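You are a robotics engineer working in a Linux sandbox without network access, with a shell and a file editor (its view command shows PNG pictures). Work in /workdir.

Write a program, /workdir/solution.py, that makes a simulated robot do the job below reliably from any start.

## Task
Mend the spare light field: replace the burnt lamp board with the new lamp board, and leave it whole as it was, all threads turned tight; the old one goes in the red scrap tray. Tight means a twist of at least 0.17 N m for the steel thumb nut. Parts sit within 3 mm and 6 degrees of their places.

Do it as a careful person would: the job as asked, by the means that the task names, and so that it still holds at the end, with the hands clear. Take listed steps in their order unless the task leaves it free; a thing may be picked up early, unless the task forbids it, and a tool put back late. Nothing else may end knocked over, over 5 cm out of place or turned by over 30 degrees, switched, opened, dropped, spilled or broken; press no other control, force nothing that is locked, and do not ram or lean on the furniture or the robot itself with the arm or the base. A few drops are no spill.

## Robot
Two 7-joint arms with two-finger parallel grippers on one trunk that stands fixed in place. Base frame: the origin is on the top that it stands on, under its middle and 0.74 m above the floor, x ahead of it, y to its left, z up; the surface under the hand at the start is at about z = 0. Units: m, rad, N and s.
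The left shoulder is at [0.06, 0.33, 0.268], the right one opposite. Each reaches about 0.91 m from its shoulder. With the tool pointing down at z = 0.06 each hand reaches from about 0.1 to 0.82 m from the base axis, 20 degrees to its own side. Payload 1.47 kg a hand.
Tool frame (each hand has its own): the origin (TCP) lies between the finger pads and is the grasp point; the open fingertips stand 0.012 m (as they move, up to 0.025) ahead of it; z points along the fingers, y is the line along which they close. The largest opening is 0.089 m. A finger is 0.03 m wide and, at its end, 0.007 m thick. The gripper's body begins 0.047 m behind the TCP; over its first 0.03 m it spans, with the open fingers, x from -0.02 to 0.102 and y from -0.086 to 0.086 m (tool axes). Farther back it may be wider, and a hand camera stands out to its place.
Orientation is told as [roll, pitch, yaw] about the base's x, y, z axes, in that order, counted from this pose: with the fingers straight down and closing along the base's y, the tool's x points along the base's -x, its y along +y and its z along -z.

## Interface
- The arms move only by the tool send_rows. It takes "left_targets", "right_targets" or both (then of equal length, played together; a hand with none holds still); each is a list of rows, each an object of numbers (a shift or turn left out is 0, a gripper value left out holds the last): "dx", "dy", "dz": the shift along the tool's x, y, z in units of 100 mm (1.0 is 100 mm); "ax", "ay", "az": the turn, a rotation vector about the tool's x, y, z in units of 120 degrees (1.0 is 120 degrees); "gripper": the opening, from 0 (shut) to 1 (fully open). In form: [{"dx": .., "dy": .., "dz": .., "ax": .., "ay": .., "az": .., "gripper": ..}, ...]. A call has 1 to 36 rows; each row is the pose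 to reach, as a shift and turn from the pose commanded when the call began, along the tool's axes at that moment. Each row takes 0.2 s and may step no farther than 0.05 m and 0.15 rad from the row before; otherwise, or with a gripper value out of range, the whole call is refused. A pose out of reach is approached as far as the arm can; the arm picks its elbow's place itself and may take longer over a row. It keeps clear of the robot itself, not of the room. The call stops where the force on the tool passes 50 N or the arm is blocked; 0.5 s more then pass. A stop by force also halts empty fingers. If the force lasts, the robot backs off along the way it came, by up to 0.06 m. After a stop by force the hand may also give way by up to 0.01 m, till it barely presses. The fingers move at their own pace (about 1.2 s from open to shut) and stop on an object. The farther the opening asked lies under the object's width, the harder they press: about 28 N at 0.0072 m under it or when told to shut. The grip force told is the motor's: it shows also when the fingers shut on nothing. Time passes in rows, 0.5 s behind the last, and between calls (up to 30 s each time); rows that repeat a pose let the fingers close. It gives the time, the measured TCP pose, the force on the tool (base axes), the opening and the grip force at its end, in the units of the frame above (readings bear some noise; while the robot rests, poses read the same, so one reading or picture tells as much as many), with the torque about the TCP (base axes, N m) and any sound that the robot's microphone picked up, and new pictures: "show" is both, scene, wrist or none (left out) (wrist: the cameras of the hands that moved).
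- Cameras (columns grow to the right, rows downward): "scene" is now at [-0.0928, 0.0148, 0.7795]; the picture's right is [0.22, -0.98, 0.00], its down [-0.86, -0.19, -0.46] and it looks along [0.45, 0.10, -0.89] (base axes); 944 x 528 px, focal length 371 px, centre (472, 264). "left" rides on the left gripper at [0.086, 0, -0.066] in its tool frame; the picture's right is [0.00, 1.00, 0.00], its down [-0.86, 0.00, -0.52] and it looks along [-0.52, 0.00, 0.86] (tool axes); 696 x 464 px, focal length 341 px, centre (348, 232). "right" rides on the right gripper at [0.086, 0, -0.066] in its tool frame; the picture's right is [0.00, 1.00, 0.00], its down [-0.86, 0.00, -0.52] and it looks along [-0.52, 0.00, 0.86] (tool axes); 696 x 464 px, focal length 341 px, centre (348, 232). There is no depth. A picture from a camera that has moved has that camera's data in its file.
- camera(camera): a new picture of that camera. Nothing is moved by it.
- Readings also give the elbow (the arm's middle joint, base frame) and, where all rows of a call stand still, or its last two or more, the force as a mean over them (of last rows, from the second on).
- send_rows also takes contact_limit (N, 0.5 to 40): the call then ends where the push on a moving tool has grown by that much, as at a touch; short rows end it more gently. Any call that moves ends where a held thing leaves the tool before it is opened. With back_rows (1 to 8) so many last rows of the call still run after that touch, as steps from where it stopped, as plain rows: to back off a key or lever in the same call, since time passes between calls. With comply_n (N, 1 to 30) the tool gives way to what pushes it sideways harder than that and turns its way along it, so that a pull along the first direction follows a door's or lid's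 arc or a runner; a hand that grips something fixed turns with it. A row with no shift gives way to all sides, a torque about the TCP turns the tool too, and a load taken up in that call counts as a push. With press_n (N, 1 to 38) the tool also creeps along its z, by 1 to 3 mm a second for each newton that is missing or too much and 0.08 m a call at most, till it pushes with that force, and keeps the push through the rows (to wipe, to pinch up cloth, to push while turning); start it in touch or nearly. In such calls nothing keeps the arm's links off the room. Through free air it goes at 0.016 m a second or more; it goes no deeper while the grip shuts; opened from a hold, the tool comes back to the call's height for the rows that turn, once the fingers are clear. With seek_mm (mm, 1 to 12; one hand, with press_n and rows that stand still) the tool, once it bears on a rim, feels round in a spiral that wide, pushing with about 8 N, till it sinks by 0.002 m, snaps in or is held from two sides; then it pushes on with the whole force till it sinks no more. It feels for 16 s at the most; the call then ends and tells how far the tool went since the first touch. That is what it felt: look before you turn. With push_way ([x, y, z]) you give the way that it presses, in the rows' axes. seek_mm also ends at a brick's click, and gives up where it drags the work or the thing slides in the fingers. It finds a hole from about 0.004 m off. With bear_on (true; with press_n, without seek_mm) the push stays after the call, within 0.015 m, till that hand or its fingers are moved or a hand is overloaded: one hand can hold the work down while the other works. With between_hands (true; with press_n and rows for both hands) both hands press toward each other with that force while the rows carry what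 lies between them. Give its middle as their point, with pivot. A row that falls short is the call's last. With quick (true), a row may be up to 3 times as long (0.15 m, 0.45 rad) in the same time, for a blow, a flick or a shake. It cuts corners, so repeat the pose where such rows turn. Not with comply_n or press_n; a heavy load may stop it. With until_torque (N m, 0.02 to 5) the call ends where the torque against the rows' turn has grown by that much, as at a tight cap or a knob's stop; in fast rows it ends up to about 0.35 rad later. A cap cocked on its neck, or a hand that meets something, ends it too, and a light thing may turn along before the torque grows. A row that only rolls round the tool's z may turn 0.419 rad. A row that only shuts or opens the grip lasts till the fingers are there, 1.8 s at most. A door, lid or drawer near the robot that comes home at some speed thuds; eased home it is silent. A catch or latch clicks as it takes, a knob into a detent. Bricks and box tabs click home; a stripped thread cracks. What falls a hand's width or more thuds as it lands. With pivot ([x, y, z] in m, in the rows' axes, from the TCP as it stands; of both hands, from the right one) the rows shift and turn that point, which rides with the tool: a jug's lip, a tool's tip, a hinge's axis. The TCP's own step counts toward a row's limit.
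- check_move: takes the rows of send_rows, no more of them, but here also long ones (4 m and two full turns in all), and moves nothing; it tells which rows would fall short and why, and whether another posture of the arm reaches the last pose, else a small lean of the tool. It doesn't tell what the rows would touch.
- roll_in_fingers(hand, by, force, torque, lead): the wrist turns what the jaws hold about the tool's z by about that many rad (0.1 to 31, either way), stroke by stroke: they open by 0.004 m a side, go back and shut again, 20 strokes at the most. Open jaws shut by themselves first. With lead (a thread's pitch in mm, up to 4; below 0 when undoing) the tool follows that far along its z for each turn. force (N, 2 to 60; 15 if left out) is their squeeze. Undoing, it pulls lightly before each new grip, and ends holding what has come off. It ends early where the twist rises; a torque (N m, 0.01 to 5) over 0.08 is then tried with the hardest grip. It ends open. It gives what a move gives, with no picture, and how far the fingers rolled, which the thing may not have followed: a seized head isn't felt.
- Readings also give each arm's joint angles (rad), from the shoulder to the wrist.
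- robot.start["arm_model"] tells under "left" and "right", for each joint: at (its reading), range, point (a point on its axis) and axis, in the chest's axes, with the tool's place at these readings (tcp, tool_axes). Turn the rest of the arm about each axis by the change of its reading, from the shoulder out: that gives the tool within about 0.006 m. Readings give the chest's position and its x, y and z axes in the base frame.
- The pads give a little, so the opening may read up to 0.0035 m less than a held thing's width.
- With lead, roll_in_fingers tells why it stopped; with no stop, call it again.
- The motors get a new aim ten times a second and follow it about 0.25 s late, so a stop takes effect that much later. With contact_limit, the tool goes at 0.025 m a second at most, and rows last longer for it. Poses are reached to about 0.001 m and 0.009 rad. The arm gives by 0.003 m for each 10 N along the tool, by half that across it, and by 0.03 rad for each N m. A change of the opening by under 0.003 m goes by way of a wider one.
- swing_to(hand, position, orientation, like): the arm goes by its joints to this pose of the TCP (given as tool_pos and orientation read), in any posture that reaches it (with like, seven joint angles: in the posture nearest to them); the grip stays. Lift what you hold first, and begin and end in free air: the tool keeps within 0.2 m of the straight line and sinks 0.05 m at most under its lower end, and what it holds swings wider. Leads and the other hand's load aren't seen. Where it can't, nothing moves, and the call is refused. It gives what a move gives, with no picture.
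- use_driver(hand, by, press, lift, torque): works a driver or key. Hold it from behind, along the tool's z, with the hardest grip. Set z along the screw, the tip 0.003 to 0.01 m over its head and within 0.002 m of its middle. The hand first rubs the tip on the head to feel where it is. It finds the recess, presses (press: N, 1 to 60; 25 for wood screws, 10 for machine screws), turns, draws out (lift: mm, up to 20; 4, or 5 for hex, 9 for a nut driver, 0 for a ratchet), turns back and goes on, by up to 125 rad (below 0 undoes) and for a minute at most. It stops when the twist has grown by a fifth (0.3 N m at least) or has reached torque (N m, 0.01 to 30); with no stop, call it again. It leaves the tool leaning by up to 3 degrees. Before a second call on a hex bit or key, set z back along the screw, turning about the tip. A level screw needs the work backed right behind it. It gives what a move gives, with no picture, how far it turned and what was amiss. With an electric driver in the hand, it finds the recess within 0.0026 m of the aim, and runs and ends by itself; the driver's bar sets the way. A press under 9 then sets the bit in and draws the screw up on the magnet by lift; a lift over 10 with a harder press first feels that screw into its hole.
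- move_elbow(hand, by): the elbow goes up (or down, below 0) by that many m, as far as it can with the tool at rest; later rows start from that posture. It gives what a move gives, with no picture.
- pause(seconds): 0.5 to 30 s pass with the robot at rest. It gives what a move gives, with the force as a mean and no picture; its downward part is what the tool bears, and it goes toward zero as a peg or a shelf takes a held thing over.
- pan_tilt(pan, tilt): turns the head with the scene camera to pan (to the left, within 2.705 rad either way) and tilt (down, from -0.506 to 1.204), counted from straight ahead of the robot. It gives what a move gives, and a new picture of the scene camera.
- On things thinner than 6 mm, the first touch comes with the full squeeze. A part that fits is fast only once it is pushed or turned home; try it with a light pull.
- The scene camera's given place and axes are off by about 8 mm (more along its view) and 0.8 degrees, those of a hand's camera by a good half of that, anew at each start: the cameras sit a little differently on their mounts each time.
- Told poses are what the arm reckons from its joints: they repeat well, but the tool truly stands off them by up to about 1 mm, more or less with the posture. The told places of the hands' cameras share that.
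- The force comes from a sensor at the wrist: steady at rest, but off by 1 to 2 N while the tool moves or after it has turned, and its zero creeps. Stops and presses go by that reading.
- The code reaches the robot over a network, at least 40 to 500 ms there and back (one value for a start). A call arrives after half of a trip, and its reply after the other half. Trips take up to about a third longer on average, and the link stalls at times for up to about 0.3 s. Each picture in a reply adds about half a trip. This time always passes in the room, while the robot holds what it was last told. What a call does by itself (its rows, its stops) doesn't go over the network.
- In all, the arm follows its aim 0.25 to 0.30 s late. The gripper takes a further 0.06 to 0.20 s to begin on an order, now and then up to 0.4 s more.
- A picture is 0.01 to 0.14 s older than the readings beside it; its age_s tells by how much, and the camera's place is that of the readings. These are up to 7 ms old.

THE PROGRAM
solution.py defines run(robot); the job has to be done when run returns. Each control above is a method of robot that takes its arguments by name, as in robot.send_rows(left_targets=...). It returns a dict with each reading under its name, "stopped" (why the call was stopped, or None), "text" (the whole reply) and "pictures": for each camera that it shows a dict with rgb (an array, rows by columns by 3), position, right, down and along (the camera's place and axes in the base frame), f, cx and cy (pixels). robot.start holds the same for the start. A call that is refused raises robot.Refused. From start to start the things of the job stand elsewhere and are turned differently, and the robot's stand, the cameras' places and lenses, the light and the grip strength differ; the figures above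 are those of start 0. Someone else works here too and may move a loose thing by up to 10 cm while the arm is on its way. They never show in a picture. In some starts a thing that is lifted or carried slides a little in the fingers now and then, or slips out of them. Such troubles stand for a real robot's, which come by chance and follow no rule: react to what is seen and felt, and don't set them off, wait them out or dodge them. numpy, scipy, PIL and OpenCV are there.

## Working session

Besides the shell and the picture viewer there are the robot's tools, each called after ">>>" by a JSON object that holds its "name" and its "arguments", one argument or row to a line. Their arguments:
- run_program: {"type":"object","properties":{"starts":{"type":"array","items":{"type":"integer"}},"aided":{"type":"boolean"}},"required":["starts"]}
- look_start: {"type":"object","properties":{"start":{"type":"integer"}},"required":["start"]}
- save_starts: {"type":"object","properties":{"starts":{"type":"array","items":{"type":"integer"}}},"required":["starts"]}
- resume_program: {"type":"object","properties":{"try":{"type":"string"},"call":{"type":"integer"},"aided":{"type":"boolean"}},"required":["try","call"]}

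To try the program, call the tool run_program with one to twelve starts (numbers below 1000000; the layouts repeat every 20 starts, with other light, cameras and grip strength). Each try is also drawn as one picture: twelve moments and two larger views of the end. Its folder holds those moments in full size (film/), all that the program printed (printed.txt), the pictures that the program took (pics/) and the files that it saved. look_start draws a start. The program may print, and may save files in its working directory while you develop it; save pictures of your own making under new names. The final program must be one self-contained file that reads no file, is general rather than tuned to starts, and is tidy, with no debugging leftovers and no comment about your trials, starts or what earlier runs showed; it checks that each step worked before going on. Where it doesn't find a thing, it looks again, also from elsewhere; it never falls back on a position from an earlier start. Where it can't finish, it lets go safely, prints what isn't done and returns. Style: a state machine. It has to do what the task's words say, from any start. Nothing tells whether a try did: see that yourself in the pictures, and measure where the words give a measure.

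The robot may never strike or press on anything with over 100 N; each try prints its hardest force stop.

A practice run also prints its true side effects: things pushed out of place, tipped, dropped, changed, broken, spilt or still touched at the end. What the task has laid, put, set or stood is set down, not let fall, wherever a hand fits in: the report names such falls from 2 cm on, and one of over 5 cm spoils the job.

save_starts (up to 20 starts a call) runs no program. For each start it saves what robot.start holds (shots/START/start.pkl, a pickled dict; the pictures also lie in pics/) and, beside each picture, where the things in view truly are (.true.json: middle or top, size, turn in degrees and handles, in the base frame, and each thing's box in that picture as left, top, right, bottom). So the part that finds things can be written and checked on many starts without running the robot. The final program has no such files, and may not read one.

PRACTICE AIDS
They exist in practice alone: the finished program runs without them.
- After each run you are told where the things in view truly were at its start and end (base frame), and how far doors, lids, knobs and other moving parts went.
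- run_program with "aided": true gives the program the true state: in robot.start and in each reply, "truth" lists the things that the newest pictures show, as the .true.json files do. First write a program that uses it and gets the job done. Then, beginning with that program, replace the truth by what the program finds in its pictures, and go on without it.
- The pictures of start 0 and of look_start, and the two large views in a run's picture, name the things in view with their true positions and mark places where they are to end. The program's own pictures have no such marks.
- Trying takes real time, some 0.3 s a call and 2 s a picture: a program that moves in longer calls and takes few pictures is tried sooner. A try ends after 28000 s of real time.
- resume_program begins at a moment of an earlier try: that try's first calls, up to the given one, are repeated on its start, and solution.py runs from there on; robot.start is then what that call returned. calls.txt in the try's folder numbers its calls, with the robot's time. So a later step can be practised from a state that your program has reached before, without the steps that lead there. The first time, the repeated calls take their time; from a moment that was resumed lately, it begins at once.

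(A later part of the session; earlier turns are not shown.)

```bash
cd /workdir && wc -l src/*.py && cat src/00_head.py src/10_geometry.py src/30_hand.py
```

```text
   27 src/00_head.py
  253 src/10_geometry.py
  430 src/20_vision.py
  190 src/30_hand.py
  444 src/40_bench.py
  303 src/50_job.py
 1647 total
"""Replace the burnt lamp board of the spare light field.

The left hand does the work and the right arm stays aside. Parts are found by fitting their outlines to the
pictures of the hand's camera: before each grasp, in the hand, and again after they are set down. Job, at the
end of the file, is the state machine.
"""
import copy
import math
from collections import Counter, deque, namedtuple
from dataclasses import dataclass
from enum import Enum
from functools import cached_property, lru_cache, partial
from itertools import product

import cv2
import numpy as np
from numpy.linalg import inv, norm
from scipy.spatial import ConvexHull
from scipy.spatial.transform import Rotation

MM = 0.001
SIDES = (-1, 1)


class Mishap(Exception):
    """A step went wrong; a new attempt may still succeed."""


# ---------------------------------------------------------------- poses (4 x 4 matrices)

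UP = np.array([0.0, 0.0, 1.0])
ORIGIN = np.eye(4)
TOOL_DOWN = np.diag([-1.0, 1.0, -1.0])


def pose(at=(0, 0, 0), yaw=0.0, roll=0.0, pitch=0.0):
    T = np.eye(4)
    T[:3, :3] = Rotation.from_euler("xyz", [roll, pitch, yaw]).as_matrix()
    T[:3, 3] = at
    return T


def tool_pose(at, yaw=0.0, roll=0.0, pitch=0.0):
    """Pose of the tool from angles that count from fingers straight down."""
    T = pose(at, yaw, roll, pitch)
    T[:3, :3] = T[:3, :3] @ TOOL_DOWN
    return T


def tool_angles(T):
    """Yaw, roll and pitch of a tool pose."""
    roll, pitch, yaw = Rotation.from_matrix(T[:3, :3] @ TOOL_DOWN).as_euler("xyz")
    return np.array([yaw, roll, pitch])


def from_vector(v):
    """Pose from a shift and a rotation vector."""
    T = np.eye(4)
    T[:3, :3] = cv2.Rodrigues(np.asarray(v[3:6], float))[0]
    T[:3, 3] = v[:3]
    return T


def to_vector(T):
    return np.r_[T[:3, 3], Rotation.from_matrix(T[:3, :3]).as_rotvec()]


def apply(T, points):
    return np.asarray(points) @ T[:3, :3].T + T[:3, 3]


def shifted(T, by):
    return pose(by) @ T


def raised(T, by):
    return shifted(T, UP * by)


def at_height(T, z):
    return raised(T, z - T[2, 3])


def yaw_of(T):
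    return math.atan2(T[1, 0], T[0, 0])


def tilt_of(T):
    return math.acos(np.clip(T[2, 2], -1, 1))


def levelled(T):
    return pose(T[:3, 3], yaw_of(T))


def gap(A, B):
    """Level distance between two poses."""
    return norm(A[:2, 3] - B[:2, 3])


def wrap(angle, period=2 * math.pi):
    return (angle + period / 2) % period - period / 2


def facing(T, like):
    """T, or T given a half turn about its own z, whichever lies more like the other pose."""
    return T if T[:3, 0] @ like[:3, 0] >= 0 else T @ pose(yaw=math.pi)


# ---------------------------------------------------------------- shapes of the parts

class Solid:
    """A convex body, given by its corners in mm."""

    def __init__(self, corners):
        self.corners = np.array(corners, float) * MM
        planes = np.unique(ConvexHull(self.corners).equations.round(7), axis=0)
        self.normals, self.offsets = planes[:, :3], planes[:, 3]

    def distance(self, points):
        """A lower bound of each point's distance, below zero inside."""
        return (points @ self.normals.T + self.offsets).max(axis=1)

    def crossing(self, origins, rays, shrink=0.0):
        """Where along each ray it enters and leaves; it misses if it leaves before it enters."""
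        depth = origins @ self.normals.T + self.offsets + shrink
        slope = rays @ self.normals.T
        slope = np.where(np.abs(slope) < 1e-12, 1e-12, slope)
        t = -depth / slope
        return np.where(slope < 0, t, -np.inf).max(axis=1), np.where(slope > 0, t, np.inf).min(axis=1)


def rectangle(half_x, half_y, z, x=0.0, y=0.0):
    return [(x + a * half_x, y + b * half_y, z) for a, b in ((1, 1), (-1, 1), (-1, -1), (1, -1))]


def circle(radius, z, x=0.0, corners=24):
    return [(x + radius * math.cos(a), radius * math.sin(a), z) for a in np.arange(corners) * 2 * math.pi / corners]


def box(half_x, half_y, z0, z1, x=0.0, y=0.0):
    return Solid(rectangle(half_x, half_y, z0, x, y) + rectangle(half_x, half_y, z1, x, y))


def cylinder(radius, z0, z1, x=0.0):
    return Solid(circle(radius, z0, x, 12) + circle(radius, z1, x, 12))


def patch(xs, ys, z):
    """Points at the given x and y, mirrored both ways."""
    return sorted({(a * x, b * y, z) for x in xs for y in ys for a in SIDES for b in SIDES})


def along_outlines(outlines, spacing):
    """Points along closed outlines and the direction of the outline at each."""
    points, tangents = [], []
    for outline in outlines:
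        corners = np.array(outline, float)
        for a, b in zip(corners, np.roll(corners, -1, axis=0)):
            count = max(1, round(norm(b - a) / spacing))
            points += [a + (b - a) * (i + 0.5) / count for i in range(count)]
            tangents += [(b - a) / norm(b - a)] * count
    return np.reshape(points, (-1, 3)) * MM, np.reshape(tangents, (-1, 3))


class Shape:
    """Body and looks of a part, given in mm: x is its long axis, z = 0 its underside.

    paint lists surface points by colour; rolls are the turns about x in which it can come to lie; drums are the
    radius, bottom and top of its round sections.
    """

    def __init__(self, solids, outlines, paint, rolls=(0,), drums=(), spacing=4.0):
        self.solids, self.rolls, self.drums = solids, rolls, np.array(drums) * MM
        self.corners = np.vstack([solid.corners for solid in solids])
        self.half = np.abs(self.corners[:, :2]).max(axis=0)
        self.height = self.corners[:, 2].max()
        self.points, self.tangents = along_outlines(outlines, spacing)
        self.surface = np.vstack([self.corners, self.points])
        self.spots = np.reshape([point for points in paint.values() for point in points], (-1, 3)) * MM
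        self.colours = np.array([COLOURS.index(colour) for colour, points in paint.items() for _ in points], int)
        self.few = np.random.default_rng(0).permutation(len(self.points))[:90]
        self.points_shown = self.shown_from_bearings(self.points[self.few])
        self.spots_shown = self.shown_from_bearings(self.spots)

    def edges(self, eye):
        """Edge points and their directions, with the flanks of the round sections as the eye sees them."""
        bearing, away = math.atan2(eye[1], eye[0]), norm(eye[:2])
        flanks = []
        for (radius, bottom, top), side in product(self.drums, SIDES):
            angle = bearing + side * math.acos(radius / max(away, radius))
            heights = np.linspace(bottom, top, 1 + round((top - bottom) / (1.4 * MM) * away / norm(eye)))[1:-1]
            flanks += [(radius * math.cos(angle), radius * math.sin(angle), z) for z in heights]
        return np.vstack([self.points, *flanks]), np.vstack([self.tangents] + [UP] * len(flanks))

    def hides(self, points, eye):
        """Which points this body hides from the eye, all in its own frame."""
        hidden = np.zeros(len(points), bool)
        for solid in self.solids:
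            enter, leave = solid.crossing(eye, points - eye, shrink=0.15 * MM)
            hidden |= (enter < leave) & (enter < 1) & (leave > 0)
        return hidden

    def shown_from_bearings(self, points):
        return np.array([~self.hides(points, 0.25 * bearing) for bearing in BEARINGS])

    def distance(self, points, T):
        local = apply(inv(T), points)
        return np.min([solid.distance(local) for solid in self.solids], axis=0)

    def middle(self, T):
        return apply(T, UP * self.height / 2)

    def lowest(self, T):
        return apply(T, self.corners)[:, 2].min()

    def highest(self, T):
        return apply(T, self.corners)[:, 2].max()


def bearings(count):
    """Directions spread evenly over the sphere."""
    z = 1 - (np.arange(count) + 0.5) * 2 / count
    angle = np.arange(count) * math.pi * (3 - math.sqrt(5))
    return np.c_[np.sqrt(1 - z * z) * np.cos(angle), np.sqrt(1 - z * z) * np.sin(angle), z]


def rib(side):
    return Solid([(x, side * y, z) for x in (-51, 51) for y, z in ((41, 0), (52, 0), (52, 20), (47, 20))])


def lamp_board(paint):
    leds = [rectangle(2.5, 2.5, 4.3, x, y) for x, y, _ in patch((0, 18, 36), (0, 22), 0) if x or y]
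    return Shape([box(45, 31, 0, 3), box(11, 7, 3, 18)],
                 [rectangle(45, 31, 3), rectangle(45, 31, 0), rectangle(11, 7, 18), rectangle(11, 7, 3)] + leds,
                 dict(paint, dark=patch((0, 4, 8), (2,), 18)))


def walls(half_x, half_y, width, z0, z1):
    """Four walls of the given width around a rectangle."""
    return ([box(width / 2, half_y + width, z0, z1, x=s * (half_x + width / 2)) for s in SIDES]
            + [box(half_x + width, width / 2, z0, z1, y=s * (half_y + width / 2)) for s in SIDES])


def on_leaflet(points):
    """Points on the leaflet's leaning face from their x and z."""
    return [(x, 96.5 - 0.52 * z, z) for x, z in points]


KIT_TOP = 0.009
COLOURS = ("wood", "red", "blue", "white", "dark", "yellow")
BEARINGS = bearings(200)
KIT = Shape([box(280, 140, 0, 9)], [rectangle(280, 140, 9)],
            {"blue": patch((110, 190, 270), (20, 80, 130), 9)}, spacing=10)
LEAFLET = Shape([Solid(on_leaflet(product((-215, 215), (0, 270))) + rectangle(215, 96.5, 0))],
                [on_leaflet([(-210, 1), (210, 1), (210, 265), (-210, 265)])],
                {"white": on_leaflet([*product((-206, 206), range(10, 200, 15)), *product(range(-200, 201, 25), [5])])},
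                spacing=10)
TRAY = Shape([box(61, 46, 0, 4)] + walls(61, 46, 4, 0, 21),
             [rectangle(65, 50, 21)], {"red": patch((0, 30, 58), (48,), 21) + patch((63,), (0, 24), 21)})
HOUSING = Shape([box(82, 54, 0, 4), box(54, 43, 4, 8)] + [box(13, 52, 4, 32, x=67 * s) for s in SIDES]
                + [box(54, 4.5, 4, 32, y=47.5 * s) for s in SIDES] + [cylinder(3, 32, 53, 68 * s) for s in SIDES]
                + walls(46.2, 32.2, 3.6, 8, 15),
                [rectangle(80, 52, 32), rectangle(54, 43, 32)] + [circle(2, 53, 68 * s, 12) for s in SIDES]
                + [[(x, y, 42), (x, y, 52)] for x, y, _ in patch((68,), (3,), 0)],
                {"wood": patch((0, 30), (47,), 32) + patch((60, 75), (20, 45), 32)})
PANE = Shape([box(80, 52, 0, 3), box(15, 66, 0, 3)] + [box(15, 3, 3, 16, y=63 * s) for s in SIDES],
             [[(s * x, s * y, 3) for s in SIDES for x, y in ((80, 52), (15, 52), (15, 60), (-15, 60), (-15, 52), (-80, 52))],
              rectangle(80, 52, 0)]
             + [rectangle(15, 3, 16, y=63 * s) for s in SIDES] + [circle(3.85, 3, 68 * s, 12) for s in SIDES],
             {"white": patch((25, 55, 78.5), (15, 35, 50.5), 3) + patch((0, 9), (63,), 16)})
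FRAME = Shape([box(14.5, 52, 0, 6, x=65.5 * s) for s in SIDES] + [rib(s) for s in SIDES],
              [rectangle(14.5, 52, 6, x=65.5 * s) for s in SIDES] + [rectangle(51, 2.5, 20, y=49.5 * s) for s in SIDES]
              + [circle(3.85, 6, 68 * s, 12) for s in SIDES] + [rectangle(80, 52, 0), rectangle(51, 41, 0)],
              {"wood": patch((57, 75), (18, 46), 6) + patch((0, 22, 44), (49.5,), 20)})
NUT = Shape([cylinder(6.8, 0, 4), cylinder(12.4, 4, 14)],
            [circle(12.4, 14), circle(12.4, 4), circle(6.8, 0, corners=12)] + [circle(3.25, z, corners=12) for z in (0, 14)],
            {}, rolls=(0, math.pi / 2, math.pi), drums=[(6.8, 0, 4), (12.3, 4, 14)])
NEW_BOARD = lamp_board({"white": patch((9, 27, 42), (12, 27), 3), "yellow": patch((0, 18, 36), (22,), 4.3)})
BURNT_BOARD = lamp_board({"white": patch((9, 27, 42), (28,), 3) + patch((42.5,), (12,), 3)})


# ---------------------------------------------------------------- the working hand

FULL_OPENING = 0.089
NUT_WIDTH, NUT_OPENING = 0.024, 0.036
NUT_FLAT = math.pi / 6                      # turn from one flat of a nut to the next
STROKE = 10 * NUT_FLAT                      # how far the wrist turns a nut with one grip
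THREAD_LEAD = MM / (2 * math.pi)            # rise of a nut for each rad
WORK_YAW = math.pi / 2
WRIST = (0, 0, -0.25)                       # in the tool frame
TIGHTEST_FOLD = 0.22                        # least distance from the shoulder to the wrist


def lean_and_yaw(T):
    """A tool's orientation as a turn about the vertical and then a lean, given as a rotation vector."""
    axis = np.cross(-UP, T[:3, 2])
    lean = axis / max(norm(axis), 1e-9) * math.atan2(norm(axis), -T[2, 2])
    return lean, yaw_of(cv2.Rodrigues(-lean)[0] @ T[:3, :3] @ TOOL_DOWN)


@lru_cache(maxsize=None)
def hand_points(opening):
    """Points on the fingers, the gripper, its camera and the wrist, in the tool frame."""
    y, tip = opening / 2 / MM, finger_reach(opening) / MM
    fingers = [rectangle(15, half, tip - back, y=s * (y + half))
               for s in SIDES for back, half in ((0, 3.5), (5, 3.5), (10, 7), (20, 7), (32, 7))]
    body = [rectangle(20, y + 25, tip - 46), rectangle(20, 55 + 0.7 * y, -50)]
    body += [rectangle(45, 25, z, x=65) for z in (-47, -95)] + [circle(58, z) for z in (-110, -170, -230, -290)]
    return np.vstack([along_outlines(fingers, 3)[0], along_outlines(body, 10)[0]])


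def helix(start, turn, rise):
    """Tool poses that turn about the vertical and rise, as close together as rows that only roll must be."""
    return [raised(start, share * rise) @ pose(yaw=-share * turn) for share in np.linspace(0, 1, 14)]


def row(change, opening=None):
    """One row of send_rows from a shift and a rotation vector in the tool frame."""
    values = change / np.repeat([0.1, 2 * math.pi / 3], 3)
    entries = dict(zip(("dx", "dy", "dz", "ax", "ay", "az"), values.tolist()))
    return entries if opening is None else dict(entries, gripper=opening / FULL_OPENING)


class Hand:
    """The left hand: its latest readings, its moves and its camera. tool is where it is, aim where it was sent."""

    def __init__(self, robot):
        self.robot = robot
        self.shoulder = np.add(robot.start["chest position"], robot.start["arm_model"]["left"]["point"][0])
        self.mount, self.kit_blue = ORIGIN, KIT_BLUE
        self.held_width = None
        self.note(robot.start)
        self.aim = self.tool
        self.lens = inv(self.tool) @ camera_pose(robot.start["pictures"]["left"])

    def note(self, reply):
        roll, pitch, yaw = reply["left_orientation"]
        self.tool = tool_pose(reply["left_tool_pos"], yaw, roll, pitch)
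        self.joints = reply["left_joint angles"]
        wound = self.middle_yaw(self.tool) + self.joints[6]
        self.yaw = wound + wrap(lean_and_yaw(self.tool)[1] - wound)
        self.width = reply["left_grip_width"]
        self.twist = reply["left_torque"][2]
        self.pictures = reply.get("pictures")
        self.out_of_reach = []

    def middle_yaw(self, T):
        """The tool's yaw near T with the wrist in the middle of its range."""
        return math.pi + math.atan2(T[1, 3] - self.shoulder[1], T[0, 3] - self.shoulder[0])

    def is_at(self, T, distance, angle):
        error = to_vector(inv(self.tool) @ T)
        return norm(error[:3]) < distance and norm(error[3:]) < angle

    def is_contorted(self):
        """Whether the arm, which picks its elbow's place itself, has wound its upper arm far round."""
        return abs(self.joints[2]) > 1.3

    def send(self, steps, **options):
        """Play (tool pose, opening) pairs as rows; gives the reason why they were stopped, if they were."""
        rows = [row(to_vector(inv(self.aim) @ T), opening) for T, opening in steps]
        reply = self.robot.send_rows(left_targets=rows, **options)
        self.note(reply)
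        self.aim = steps[-1][0] if not reply["stopped"] and self.is_at(steps[-1][0], 0.004, 0.03) else self.tool
        if self.held_width and ("left the tool" in str(reply["stopped"]) or self.width < 0.4 * self.held_width):
            self.held_width = None
            raise Mishap("the part slipped out of the fingers")
        return reply["stopped"]

    def way(self, T, stride, turn=0.13):
        """Tool poses on the straight way to T, turning the way round that the wrist allows."""
        (lean, yaw), (lean_now, yaw_now), middle = lean_and_yaw(T), lean_and_yaw(self.aim), self.middle_yaw(T)
        start = np.r_[self.aim[:3, 3], lean_now, self.yaw + wrap(yaw_now - self.yaw)]
        change = np.r_[T[:3, 3], lean, middle + wrap(yaw - middle)] - start
        if abs(wrap(change[6])) < 0.2:
            change[6] = wrap(change[6])
        count = max(1, math.ceil(norm(change[:3]) / stride), math.ceil(norm(change[3:]) / turn))
        states = start + np.outer(np.arange(1, count + 1) / count, change)
        return [from_vector(state[:6]) @ tool_pose((0, 0, 0), state[6]) for state in states]

    def follow(self, T, stride, opening=None, **options):
        poses = self.way(T, stride)
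        for first in range(0, len(poses), 36):
            stopped = self.send([(P, opening) for P in poses[first:first + 36]], **options)
            if self.aim is self.tool:
                return stopped
        return None

    def reaches(self, T):
        """Whether the arm can get to T from above."""
        if any(np.allclose(T, P, atol=0.025) for P in self.out_of_reach):
            return False
        changes = [to_vector(inv(self.aim) @ P) for P in self.way(raised(T, 0.03), 0.1, 0.5) + [T]]
        for before, change in zip(changes, changes[1:]):
            if norm(change[3:] - before[3:]) > math.pi:         # go on past the half turn, not back round
                change[3:] *= 1 - 2 * math.pi / norm(change[3:])
        if "fall short" in self.robot.check_move(left_targets=[row(change) for change in changes])["text"]:
            self.out_of_reach.append(T)
            return False
        return True

    def move(self, T, opening=None, **options):
        """Go straight to T through free air, as far as the arm can."""
        stopped = self.follow(T, 0.025 if self.held_width else 0.04, opening, **options)
        if stopped:
            raise Mishap(f"a move was {stopped}")

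    def settle(self, T, run_up=6 * MM):
        """Come down to T as exactly as the arm can, in three stages that each take out what the last one missed."""
        for height in (run_up, run_up / 2, 0):
            self.move(raised(T, height))
            if not self.is_at(raised(T, height), 3 * MM, 0.03):
                raise Mishap("the arm fell short of a pose")
            self.aim = self.aim @ from_vector(0.6 * to_vector(inv(self.aim) @ self.tool))

    def feel(self, T, stride=2 * MM, limit=3.0):
        """Go slowly toward T; tells whether something stopped the hand on the way."""
        return self.follow(T, stride, contact_limit=limit) is not None

    def straighten(self, T):
        """Swing to T with the elbow up."""
        yaw, roll, pitch = tool_angles(T).tolist()
        middle = self.middle_yaw(T)
        self.note(self.robot.swing_to(hand="left", position=T[:3, 3].tolist(), orientation=[roll, pitch, yaw],
                                      like=[math.pi - middle, -0.4, 0.0, 2.2, 0.0, 1.3, yaw - middle]))
        self.aim = self.tool

    def open(self, opening):
        self.held_width = None
        for _ in range(3):
            self.send([(self.aim, opening)] * 2)
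            if self.width > opening - 3 * MM:
                return

    def close(self, width):
        """Shut the fingers on something that should be about this wide."""
        self.send([(self.aim, 0)] * 2)
        if abs(self.width - width) > 3.5 * MM:
            raise Mishap("the fingers did not close on the part")
        self.held_width = self.width

    def stroke(self, start, turn, rise, **options):
        """Grip a nut with the tool at start and turn it, rising with it; tells whether it stopped the hand.

        The sensor's reading wanders as the wrist turns, so a twist that stays with the fingers open does not count.
        """
        rest, end = self.twist, self.yaw + turn
        self.send([(T, 0) for T in helix(start, turn, rise)], **options)
        if self.aim is not self.tool:
            return False
        self.open(NUT_OPENING)
        return abs(self.twist - rest) < 0.04 or self.stroke(self.aim, end - self.yaw, 0.0, **options)

    def sighting(self, point, distance, yaw, pitch):
        """The tool pose from which the camera sees a point at this distance, clear of the fingers.

        Near the shoulder, where the arm cannot fold any tighter, the tool leans outward.
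        """
        outward = np.cross(UP, point - self.shoulder)
        for lean in np.arange(0, 0.8, 0.05):
            T = from_vector(np.r_[0, 0, 0, lean * outward / norm(outward)]) @ tool_pose((0, 0, 0), yaw, pitch=pitch)
            T = shifted(T, point - apply(T @ self.lens, np.array([0, -0.2, 1]) * distance))
            if norm(apply(T, WRIST) - self.shoulder) > TIGHTEST_FOLD:
                break
        return T

    def look(self):
        self.send([(self.aim, None)], show="wrist")
        return View(self.pictures["left"], self.tool, self.lens, self.width, self.kit_blue).mounted(self.mount)
```

```bash
cd /workdir && sed -n 1,420p src/50_job.py
```

```text
# ---------------------------------------------------------------- the job

THREAD = 0.0065         # how far a nut rises from tight until it is off the thread
STUD_TOP = 0.053        # in the housing's frame
FIRM_TWIST = 0.28       # N m to which a nut is turned
LEAST_TWIST = 0.22      # the 0.17 N m asked for, and the wrist sensor's error on top
BOARD_RIM = 0.008       # height at which a board enters its seat
TRAY_FLOOR = 0.004
NUT_TCP = 0.028         # height of the TCP over a nut's underside while it is turned
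NUDGES = [(0, 0), (0, 0), (0.9, 0), (-0.9, 0), (0, 0.9), (0, -0.9), (1, 1), (-1, -1), (1, -1), (-1, 1)]
ATTEMPTS = 8


class State(Enum):
    SURVEY = "find the light field and the kit"
    UNDO_FIRST_NUT = "undo the first thumb nut"
    UNDO_SECOND_NUT = "undo the second thumb nut"
    TAKE_OFF_FRAME = "take off the frame"
    TAKE_OFF_PANE = "take off the pane"
    SCRAP_BOARD = "lay the burnt lamp board in the scrap tray"
    FIT_BOARD = "fit the new lamp board"
    FIT_PANE = "put the pane back"
    FIT_FRAME = "put the frame back"
    FASTEN_FIRST_NUT = "turn the first thumb nut tight"
    FASTEN_SECOND_NUT = "turn the second thumb nut tight"
    CHECK = "check the finished work"


class Job:
    """Works through the states in order. A mishap leads by way of recover back into the same state."""

    def __init__(self, robot):
        self.robot, self.hand = robot, Hand(robot)
        self.bench = bench = Bench(self.hand)
        self.pending = set(State)
        self.actions = {
            State.SURVEY: self.survey,
            State.UNDO_FIRST_NUT: partial(self.undo, bench.nuts[0]),
            State.UNDO_SECOND_NUT: partial(self.undo, bench.nuts[1]),
            State.TAKE_OFF_FRAME: partial(self.take_off, bench.frame),
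            State.TAKE_OFF_PANE: partial(self.take_off, bench.pane),
            State.SCRAP_BOARD: self.scrap,
            State.FIT_BOARD: partial(self.mount, bench.new),
            State.FIT_PANE: partial(self.mount, bench.pane),
            State.FIT_FRAME: partial(self.mount, bench.frame),
            State.FASTEN_FIRST_NUT: partial(self.fasten, bench.nuts[0]),
            State.FASTEN_SECOND_NUT: partial(self.fasten, bench.nuts[1]),
            State.CHECK: self.check,
        }

    def run(self):
        attempts = Counter()
        while self.pending:
            state = next(state for state in State if state in self.pending)
            attempts[state] += 1
            if attempts[state] > ATTEMPTS:
                print("Not done:", "; ".join(state.value for state in State if state in self.pending))
                return
            if self.attempt(self.actions[state], state.value):
                self.pending.remove(state)
            else:
                self.recover()
                self.reopen()
        print("Done: the light field is closed with the new lamp board, and the burnt one lies in the scrap tray.")

    def attempt(self, action, aim):
        """Run an action; tells whether it worked."""
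        try:
            action()
        except (Mishap, self.robot.Refused, ValueError, cv2.error) as trouble:
            print(f"Could not {aim} yet: {trouble}")
            return False
        return True

    def recover(self):
        """Set down whatever is held, by touch alone, and bring the empty hand up into the clear."""
        bench, hand = self.bench, self.hand
        if bench.load and not hand.held_width:
            bench.load.lose(hand.tool @ bench.in_hand)
            bench.load = None
        if bench.load:
            self.attempt(lambda: bench.travel(raised(bench.tool_for(bench.free_spot()), 0.09)), "reach a free spot")
            self.attempt(lambda: hand.feel(at_height(hand.aim, KIT_TOP)), "set the part down")
        self.attempt(bench.let_go, "let go")
        for nut in bench.nuts:
            nut.tumbled = State.SURVEY not in self.pending and not bench.seated(nut)
        if bench.kit.pose is not None:
            self.attempt(bench.withdraw, "withdraw the hand")

    def reopen(self):
        """Go through all the steps once more if a cover that was fitted no longer sits in its place."""
        for cover, state in ((self.bench.pane, State.FIT_PANE), (self.bench.frame, State.FIT_FRAME)):
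            if state not in self.pending and not self.bench.seated(cover, above=3 * MM):
                self.pending = set(State) - {State.SURVEY}

    # -- finding the work

    def survey(self):
        bench, hand = self.bench, self.hand
        for part in bench.parts:
            part.pose = None
        self.find_kit()
        self.park_right_arm()
        bench.withdraw()
        views = bench.overview()
        rows, columns, clear = views[1].cells(views[1].project(apply(bench.kit.pose, KIT.spots * (0.8, 0.7, 1))))
        hand.kit_blue = np.median(views[1].blueness[rows, columns][clear])
        for view in views:
            view.kit_blue = hand.kit_blue
        level = KIT_TOP + bench.frame.seat[2, 3]
        frame, score = search(FRAME, views[1:2], area(bench.kit.pose[:2, 3], (0.2, 0.35)), level=level)[0]
        if score < 0.5 * SEEN:
            raise Mishap("the light field is nowhere to be seen")
        self.calibrate(at_height(levelled(frame), level))
        for view in views:
            view.mounted(hand.mount)
        bench.kit.lay(search(KIT, views, area(bench.kit.pose[:2, 3], (0.04, 0.04)), level=0.0)[0][0])
        leaflet, score = search(LEAFLET, [view.without(bench.bodies()) for view in views],
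                                area(bench.kit.pose[:2, 3], (0.35, 0.35)), level=0.0)[0]
        bench.leaflet.pose = at_height(levelled(leaflet), 0) if score > 0.5 * SEEN else None
        for part in (bench.tray, bench.new):
            if not bench.spot(part, views, bench.surroundings()):
                bench.locate(part)

    def find_kit(self):
        """Find the kit board with the head's camera, turning the head if need be."""
        for pan in (None, 0.0, 0.5, -0.5):
            reply = self.robot.start if pan is None else self.robot.pan_tilt(pan=pan, tilt=1.1)
            view = View(reply["pictures"]["scene"])
            view.kit_blue += np.median(view.blueness)       # the room is grey, so that is the camera's colour cast
            for T, _ in search(KIT, [view], area((0.38, 0.0), (0.25, 0.4)), level=0.0):
                if refine(KIT, T, [view], (0.01, 0.01, 0.015, 0.02, 0.02, 0.02))[1] > SEEN:
                    self.bench.kit.lay(T)
                    return
        raise Mishap("the kit board is nowhere to be seen")

    def park_right_arm(self):
        aside = min(0.0, self.bench.kit.pose[1, 3] - 0.1)
        bearing = math.atan2(aside, 0.27)
        self.robot.swing_to(hand="right", position=[0.33, aside - 0.33, 0.38], orientation=[0, 0, bearing + math.pi],
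                            like=[bearing, -0.55, 0.0, 2.1, 0.0, 1.55, 0.0])

    def calibrate(self, frame):
        """Look at the closed light field from all round, to learn its pose and that of the hand's camera."""
        bench, hand = self.bench, self.hand
        bench.frame.lay(frame)
        views = []
        for yaw, pitch, aside in ((0, 0.2, -0.06), (0, 0.2, 0.06), (WORK_YAW, 0.54, 0), (WORK_YAW, 0.1, -0.08),
                                  (WORK_YAW, 0, 0), (math.pi, 0.2, 0), (4.4, 0.2, 0)):
            hand.move(tool_pose(frame[:3, 3] + UP * 0.075, yaw, pitch=pitch) @ pose((0, aside, 0)))
            views.append(hand.look())
        frame, mount = calibrate(FRAME, frame, views, [])
        if min(agreement(FRAME, frame, [view.mounted(mount)]) for view in views) < SEEN:
            raise Mishap("the views of the light field do not agree")
        hand.mount = mount
        bench.housing.lay(frame @ inv(bench.frame.seat))
        for part in (bench.burnt, bench.pane, bench.frame, *bench.nuts):
            part.lay(bench.seat(part))

    # -- taking apart

    def grip_nut(self, nut, turn):
        """Put the open fingers around a nut on its stud, ready to turn it that far; gives the tool's pose."""
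        yaw = round(self.hand.middle_yaw(nut.pose) / NUT_FLAT) * NUT_FLAT - turn / 2
        nut.lay(levelled(nut.pose))
        self.bench.reach_for(nut, Grip(tool_pose(UP * NUT_TCP, yaw - WORK_YAW), NUT_WIDTH, NUT_OPENING, 0))
        return tool_pose(nut.pose[:3, 3] + UP * NUT_TCP, yaw)

    def turn_nut(self, nut, turn, strokes, **options):
        """Turn a located nut on its stud stroke by stroke; tells whether it stopped the hand."""
        hand, start = self.hand, self.grip_nut(nut, turn)
        lowest = self.bench.seat(nut)[2, 3] + NUT_TCP
        heights = np.clip(start[2, 3] + turn * THREAD_LEAD * np.arange(strokes + 1), lowest, lowest + THREAD)
        for count in range(strokes):
            start = at_height(start, heights[count])
            if count:
                hand.send([(T, NUT_OPENING) for T in reversed(helix(start, turn, 0.0))])
            if hand.stroke(start, turn, heights[count + 1] - heights[count], **options):
                return True
        return False

    def undo(self, nut):
        bench, hand = self.bench, self.hand
        if bench.on_field(nut):
            bench.review()
            bench.locate_field()
        bench.locate(nut)
        if bench.on_field(nut):
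            to_go = bench.seat(nut)[2, 3] + THREAD - nut.pose[2, 3]
            if self.turn_nut(nut, STROKE, max(2, math.ceil(to_go / (STROKE * THREAD_LEAD) + 0.7))):
                raise Mishap("the hand was stopped while it turned the nut")
            hand.close(NUT_WIDTH)
            nut.lay(pose(hand.tool[:3, 3] - UP * NUT_TCP))
            bench.take_up(nut, 0.02)
            bench.put_aside()
            bench.locate(nut)
        bench.lay_free(nut)

    def take_off(self, cover):
        bench = self.bench
        if bench.on_field(cover):
            bench.review()
            bench.locate_field()
        else:
            bench.locate(cover)
        bench.lay_free(cover)

    def is_scrapped(self):
        """Look whether the burnt board lies on the floor of the tray."""
        bench = self.bench
        bench.locate(bench.burnt)
        return bench.burnt.is_at(raised(bench.tray.pose, TRAY_FLOOR), aside=0.008, above=3 * MM)

    def scrap(self):
        bench = self.bench
        if self.is_scrapped():
            return
        bench.locate(bench.tray)
        bench.pick(bench.burnt)
        if bench.lower(raised(bench.tray.pose, TRAY_FLOOR)) > 5 * MM:
            raise Mishap("the burnt lamp board did not reach the tray's floor")
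        bench.let_go()
        if not self.is_scrapped():
            raise Mishap("the burnt lamp board does not lie in the tray")

    # -- putting together

    def mount(self, part, short=0.0):
        """Put a part on its seat, or that much short of it."""
        bench, hand = self.bench, self.hand
        bench.locate(part)
        if bench.seated(part, above=short + 1.8 * MM):
            return
        bench.lay_free(part)
        bench.locate_field()
        goal = raised(bench.seat(part), short)
        entry = BOARD_RIM if part is bench.new else STUD_TOP - part.seat[2, 3] - short
        bench.pick(part)
        for nudge in NUDGES:
            if not bench.has_room(bench.tool_for(raised(goal, 2 * MM)), bench.opening):
                raise Mishap(f"the {part.name} sits badly in the hand")
            bench.lower(goal @ pose(np.r_[nudge, 0] * MM), entry)
            if part.is_at(goal, 3.5 * MM, max(3 * MM, entry - 9 * MM)):
                break
            hand.feel(raised(hand.tool, goal[2, 3] + entry + 4 * MM - part.shape.lowest(part.pose)), limit=6.0)
        else:
            raise Mishap(f"the {part.name} does not go into its place")
        bench.let_go()
        part.lay(goal)
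        bench.locate(part)
        if not bench.seated(part, above=short + 1.8 * MM):
            raise Mishap(f"the {part.name} does not sit in its place")

    def fasten(self, nut):
        bench = self.bench
        self.mount(nut, short=THREAD)
        before = nut.pose[2, 3]
        stopped = self.turn_nut(nut, -STROKE, 11, until_torque=0.12)
        bench.let_go()
        bench.locate_field()
        nut.lay(bench.seat(nut))
        bench.locate(nut)
        if not bench.seated(nut):
            if stopped and bench.on_field(nut) and nut.pose[2, 3] > before - MM:
                self.turn_nut(nut, STROKE, 2)
            raise Mishap("the nut did not run down its thread")
        self.pull_tight(nut)

    def pull_tight(self, nut):
        """Turn a run-down nut on in small steps until the wrist measures enough twist."""
        hand = self.hand
        self.grip_nut(nut, -2 * NUT_FLAT)
        rest, most = hand.twist, 0.0
        hand.close(NUT_WIDTH)
        for _ in range(25):
            hand.send([(hand.aim @ pose(yaw=0.05), None)])
            most = max(most, hand.twist - rest)
            if most >= FIRM_TWIST:
                break
        self.bench.let_go()
        if most < LEAST_TWIST:
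            raise Mishap(f"the nut took a twist of only {most:.2f} N m")

    def check(self):
        """Look over the finished work with the hand clear."""
        bench = self.bench
        bench.locate(bench.tray)
        if not self.is_scrapped():
            self.pending.add(State.SCRAP_BOARD)
            raise Mishap("the burnt lamp board has left the tray")
        bench.locate_field()
        for nut, state in zip(bench.nuts, (State.FASTEN_FIRST_NUT, State.FASTEN_SECOND_NUT)):
            bench.locate(nut)
            if not bench.seated(nut):
                self.pending.add(state)
                raise Mishap("a nut is not down on the frame")
        bench.withdraw()


def run(robot):
    Job(robot).run()
```

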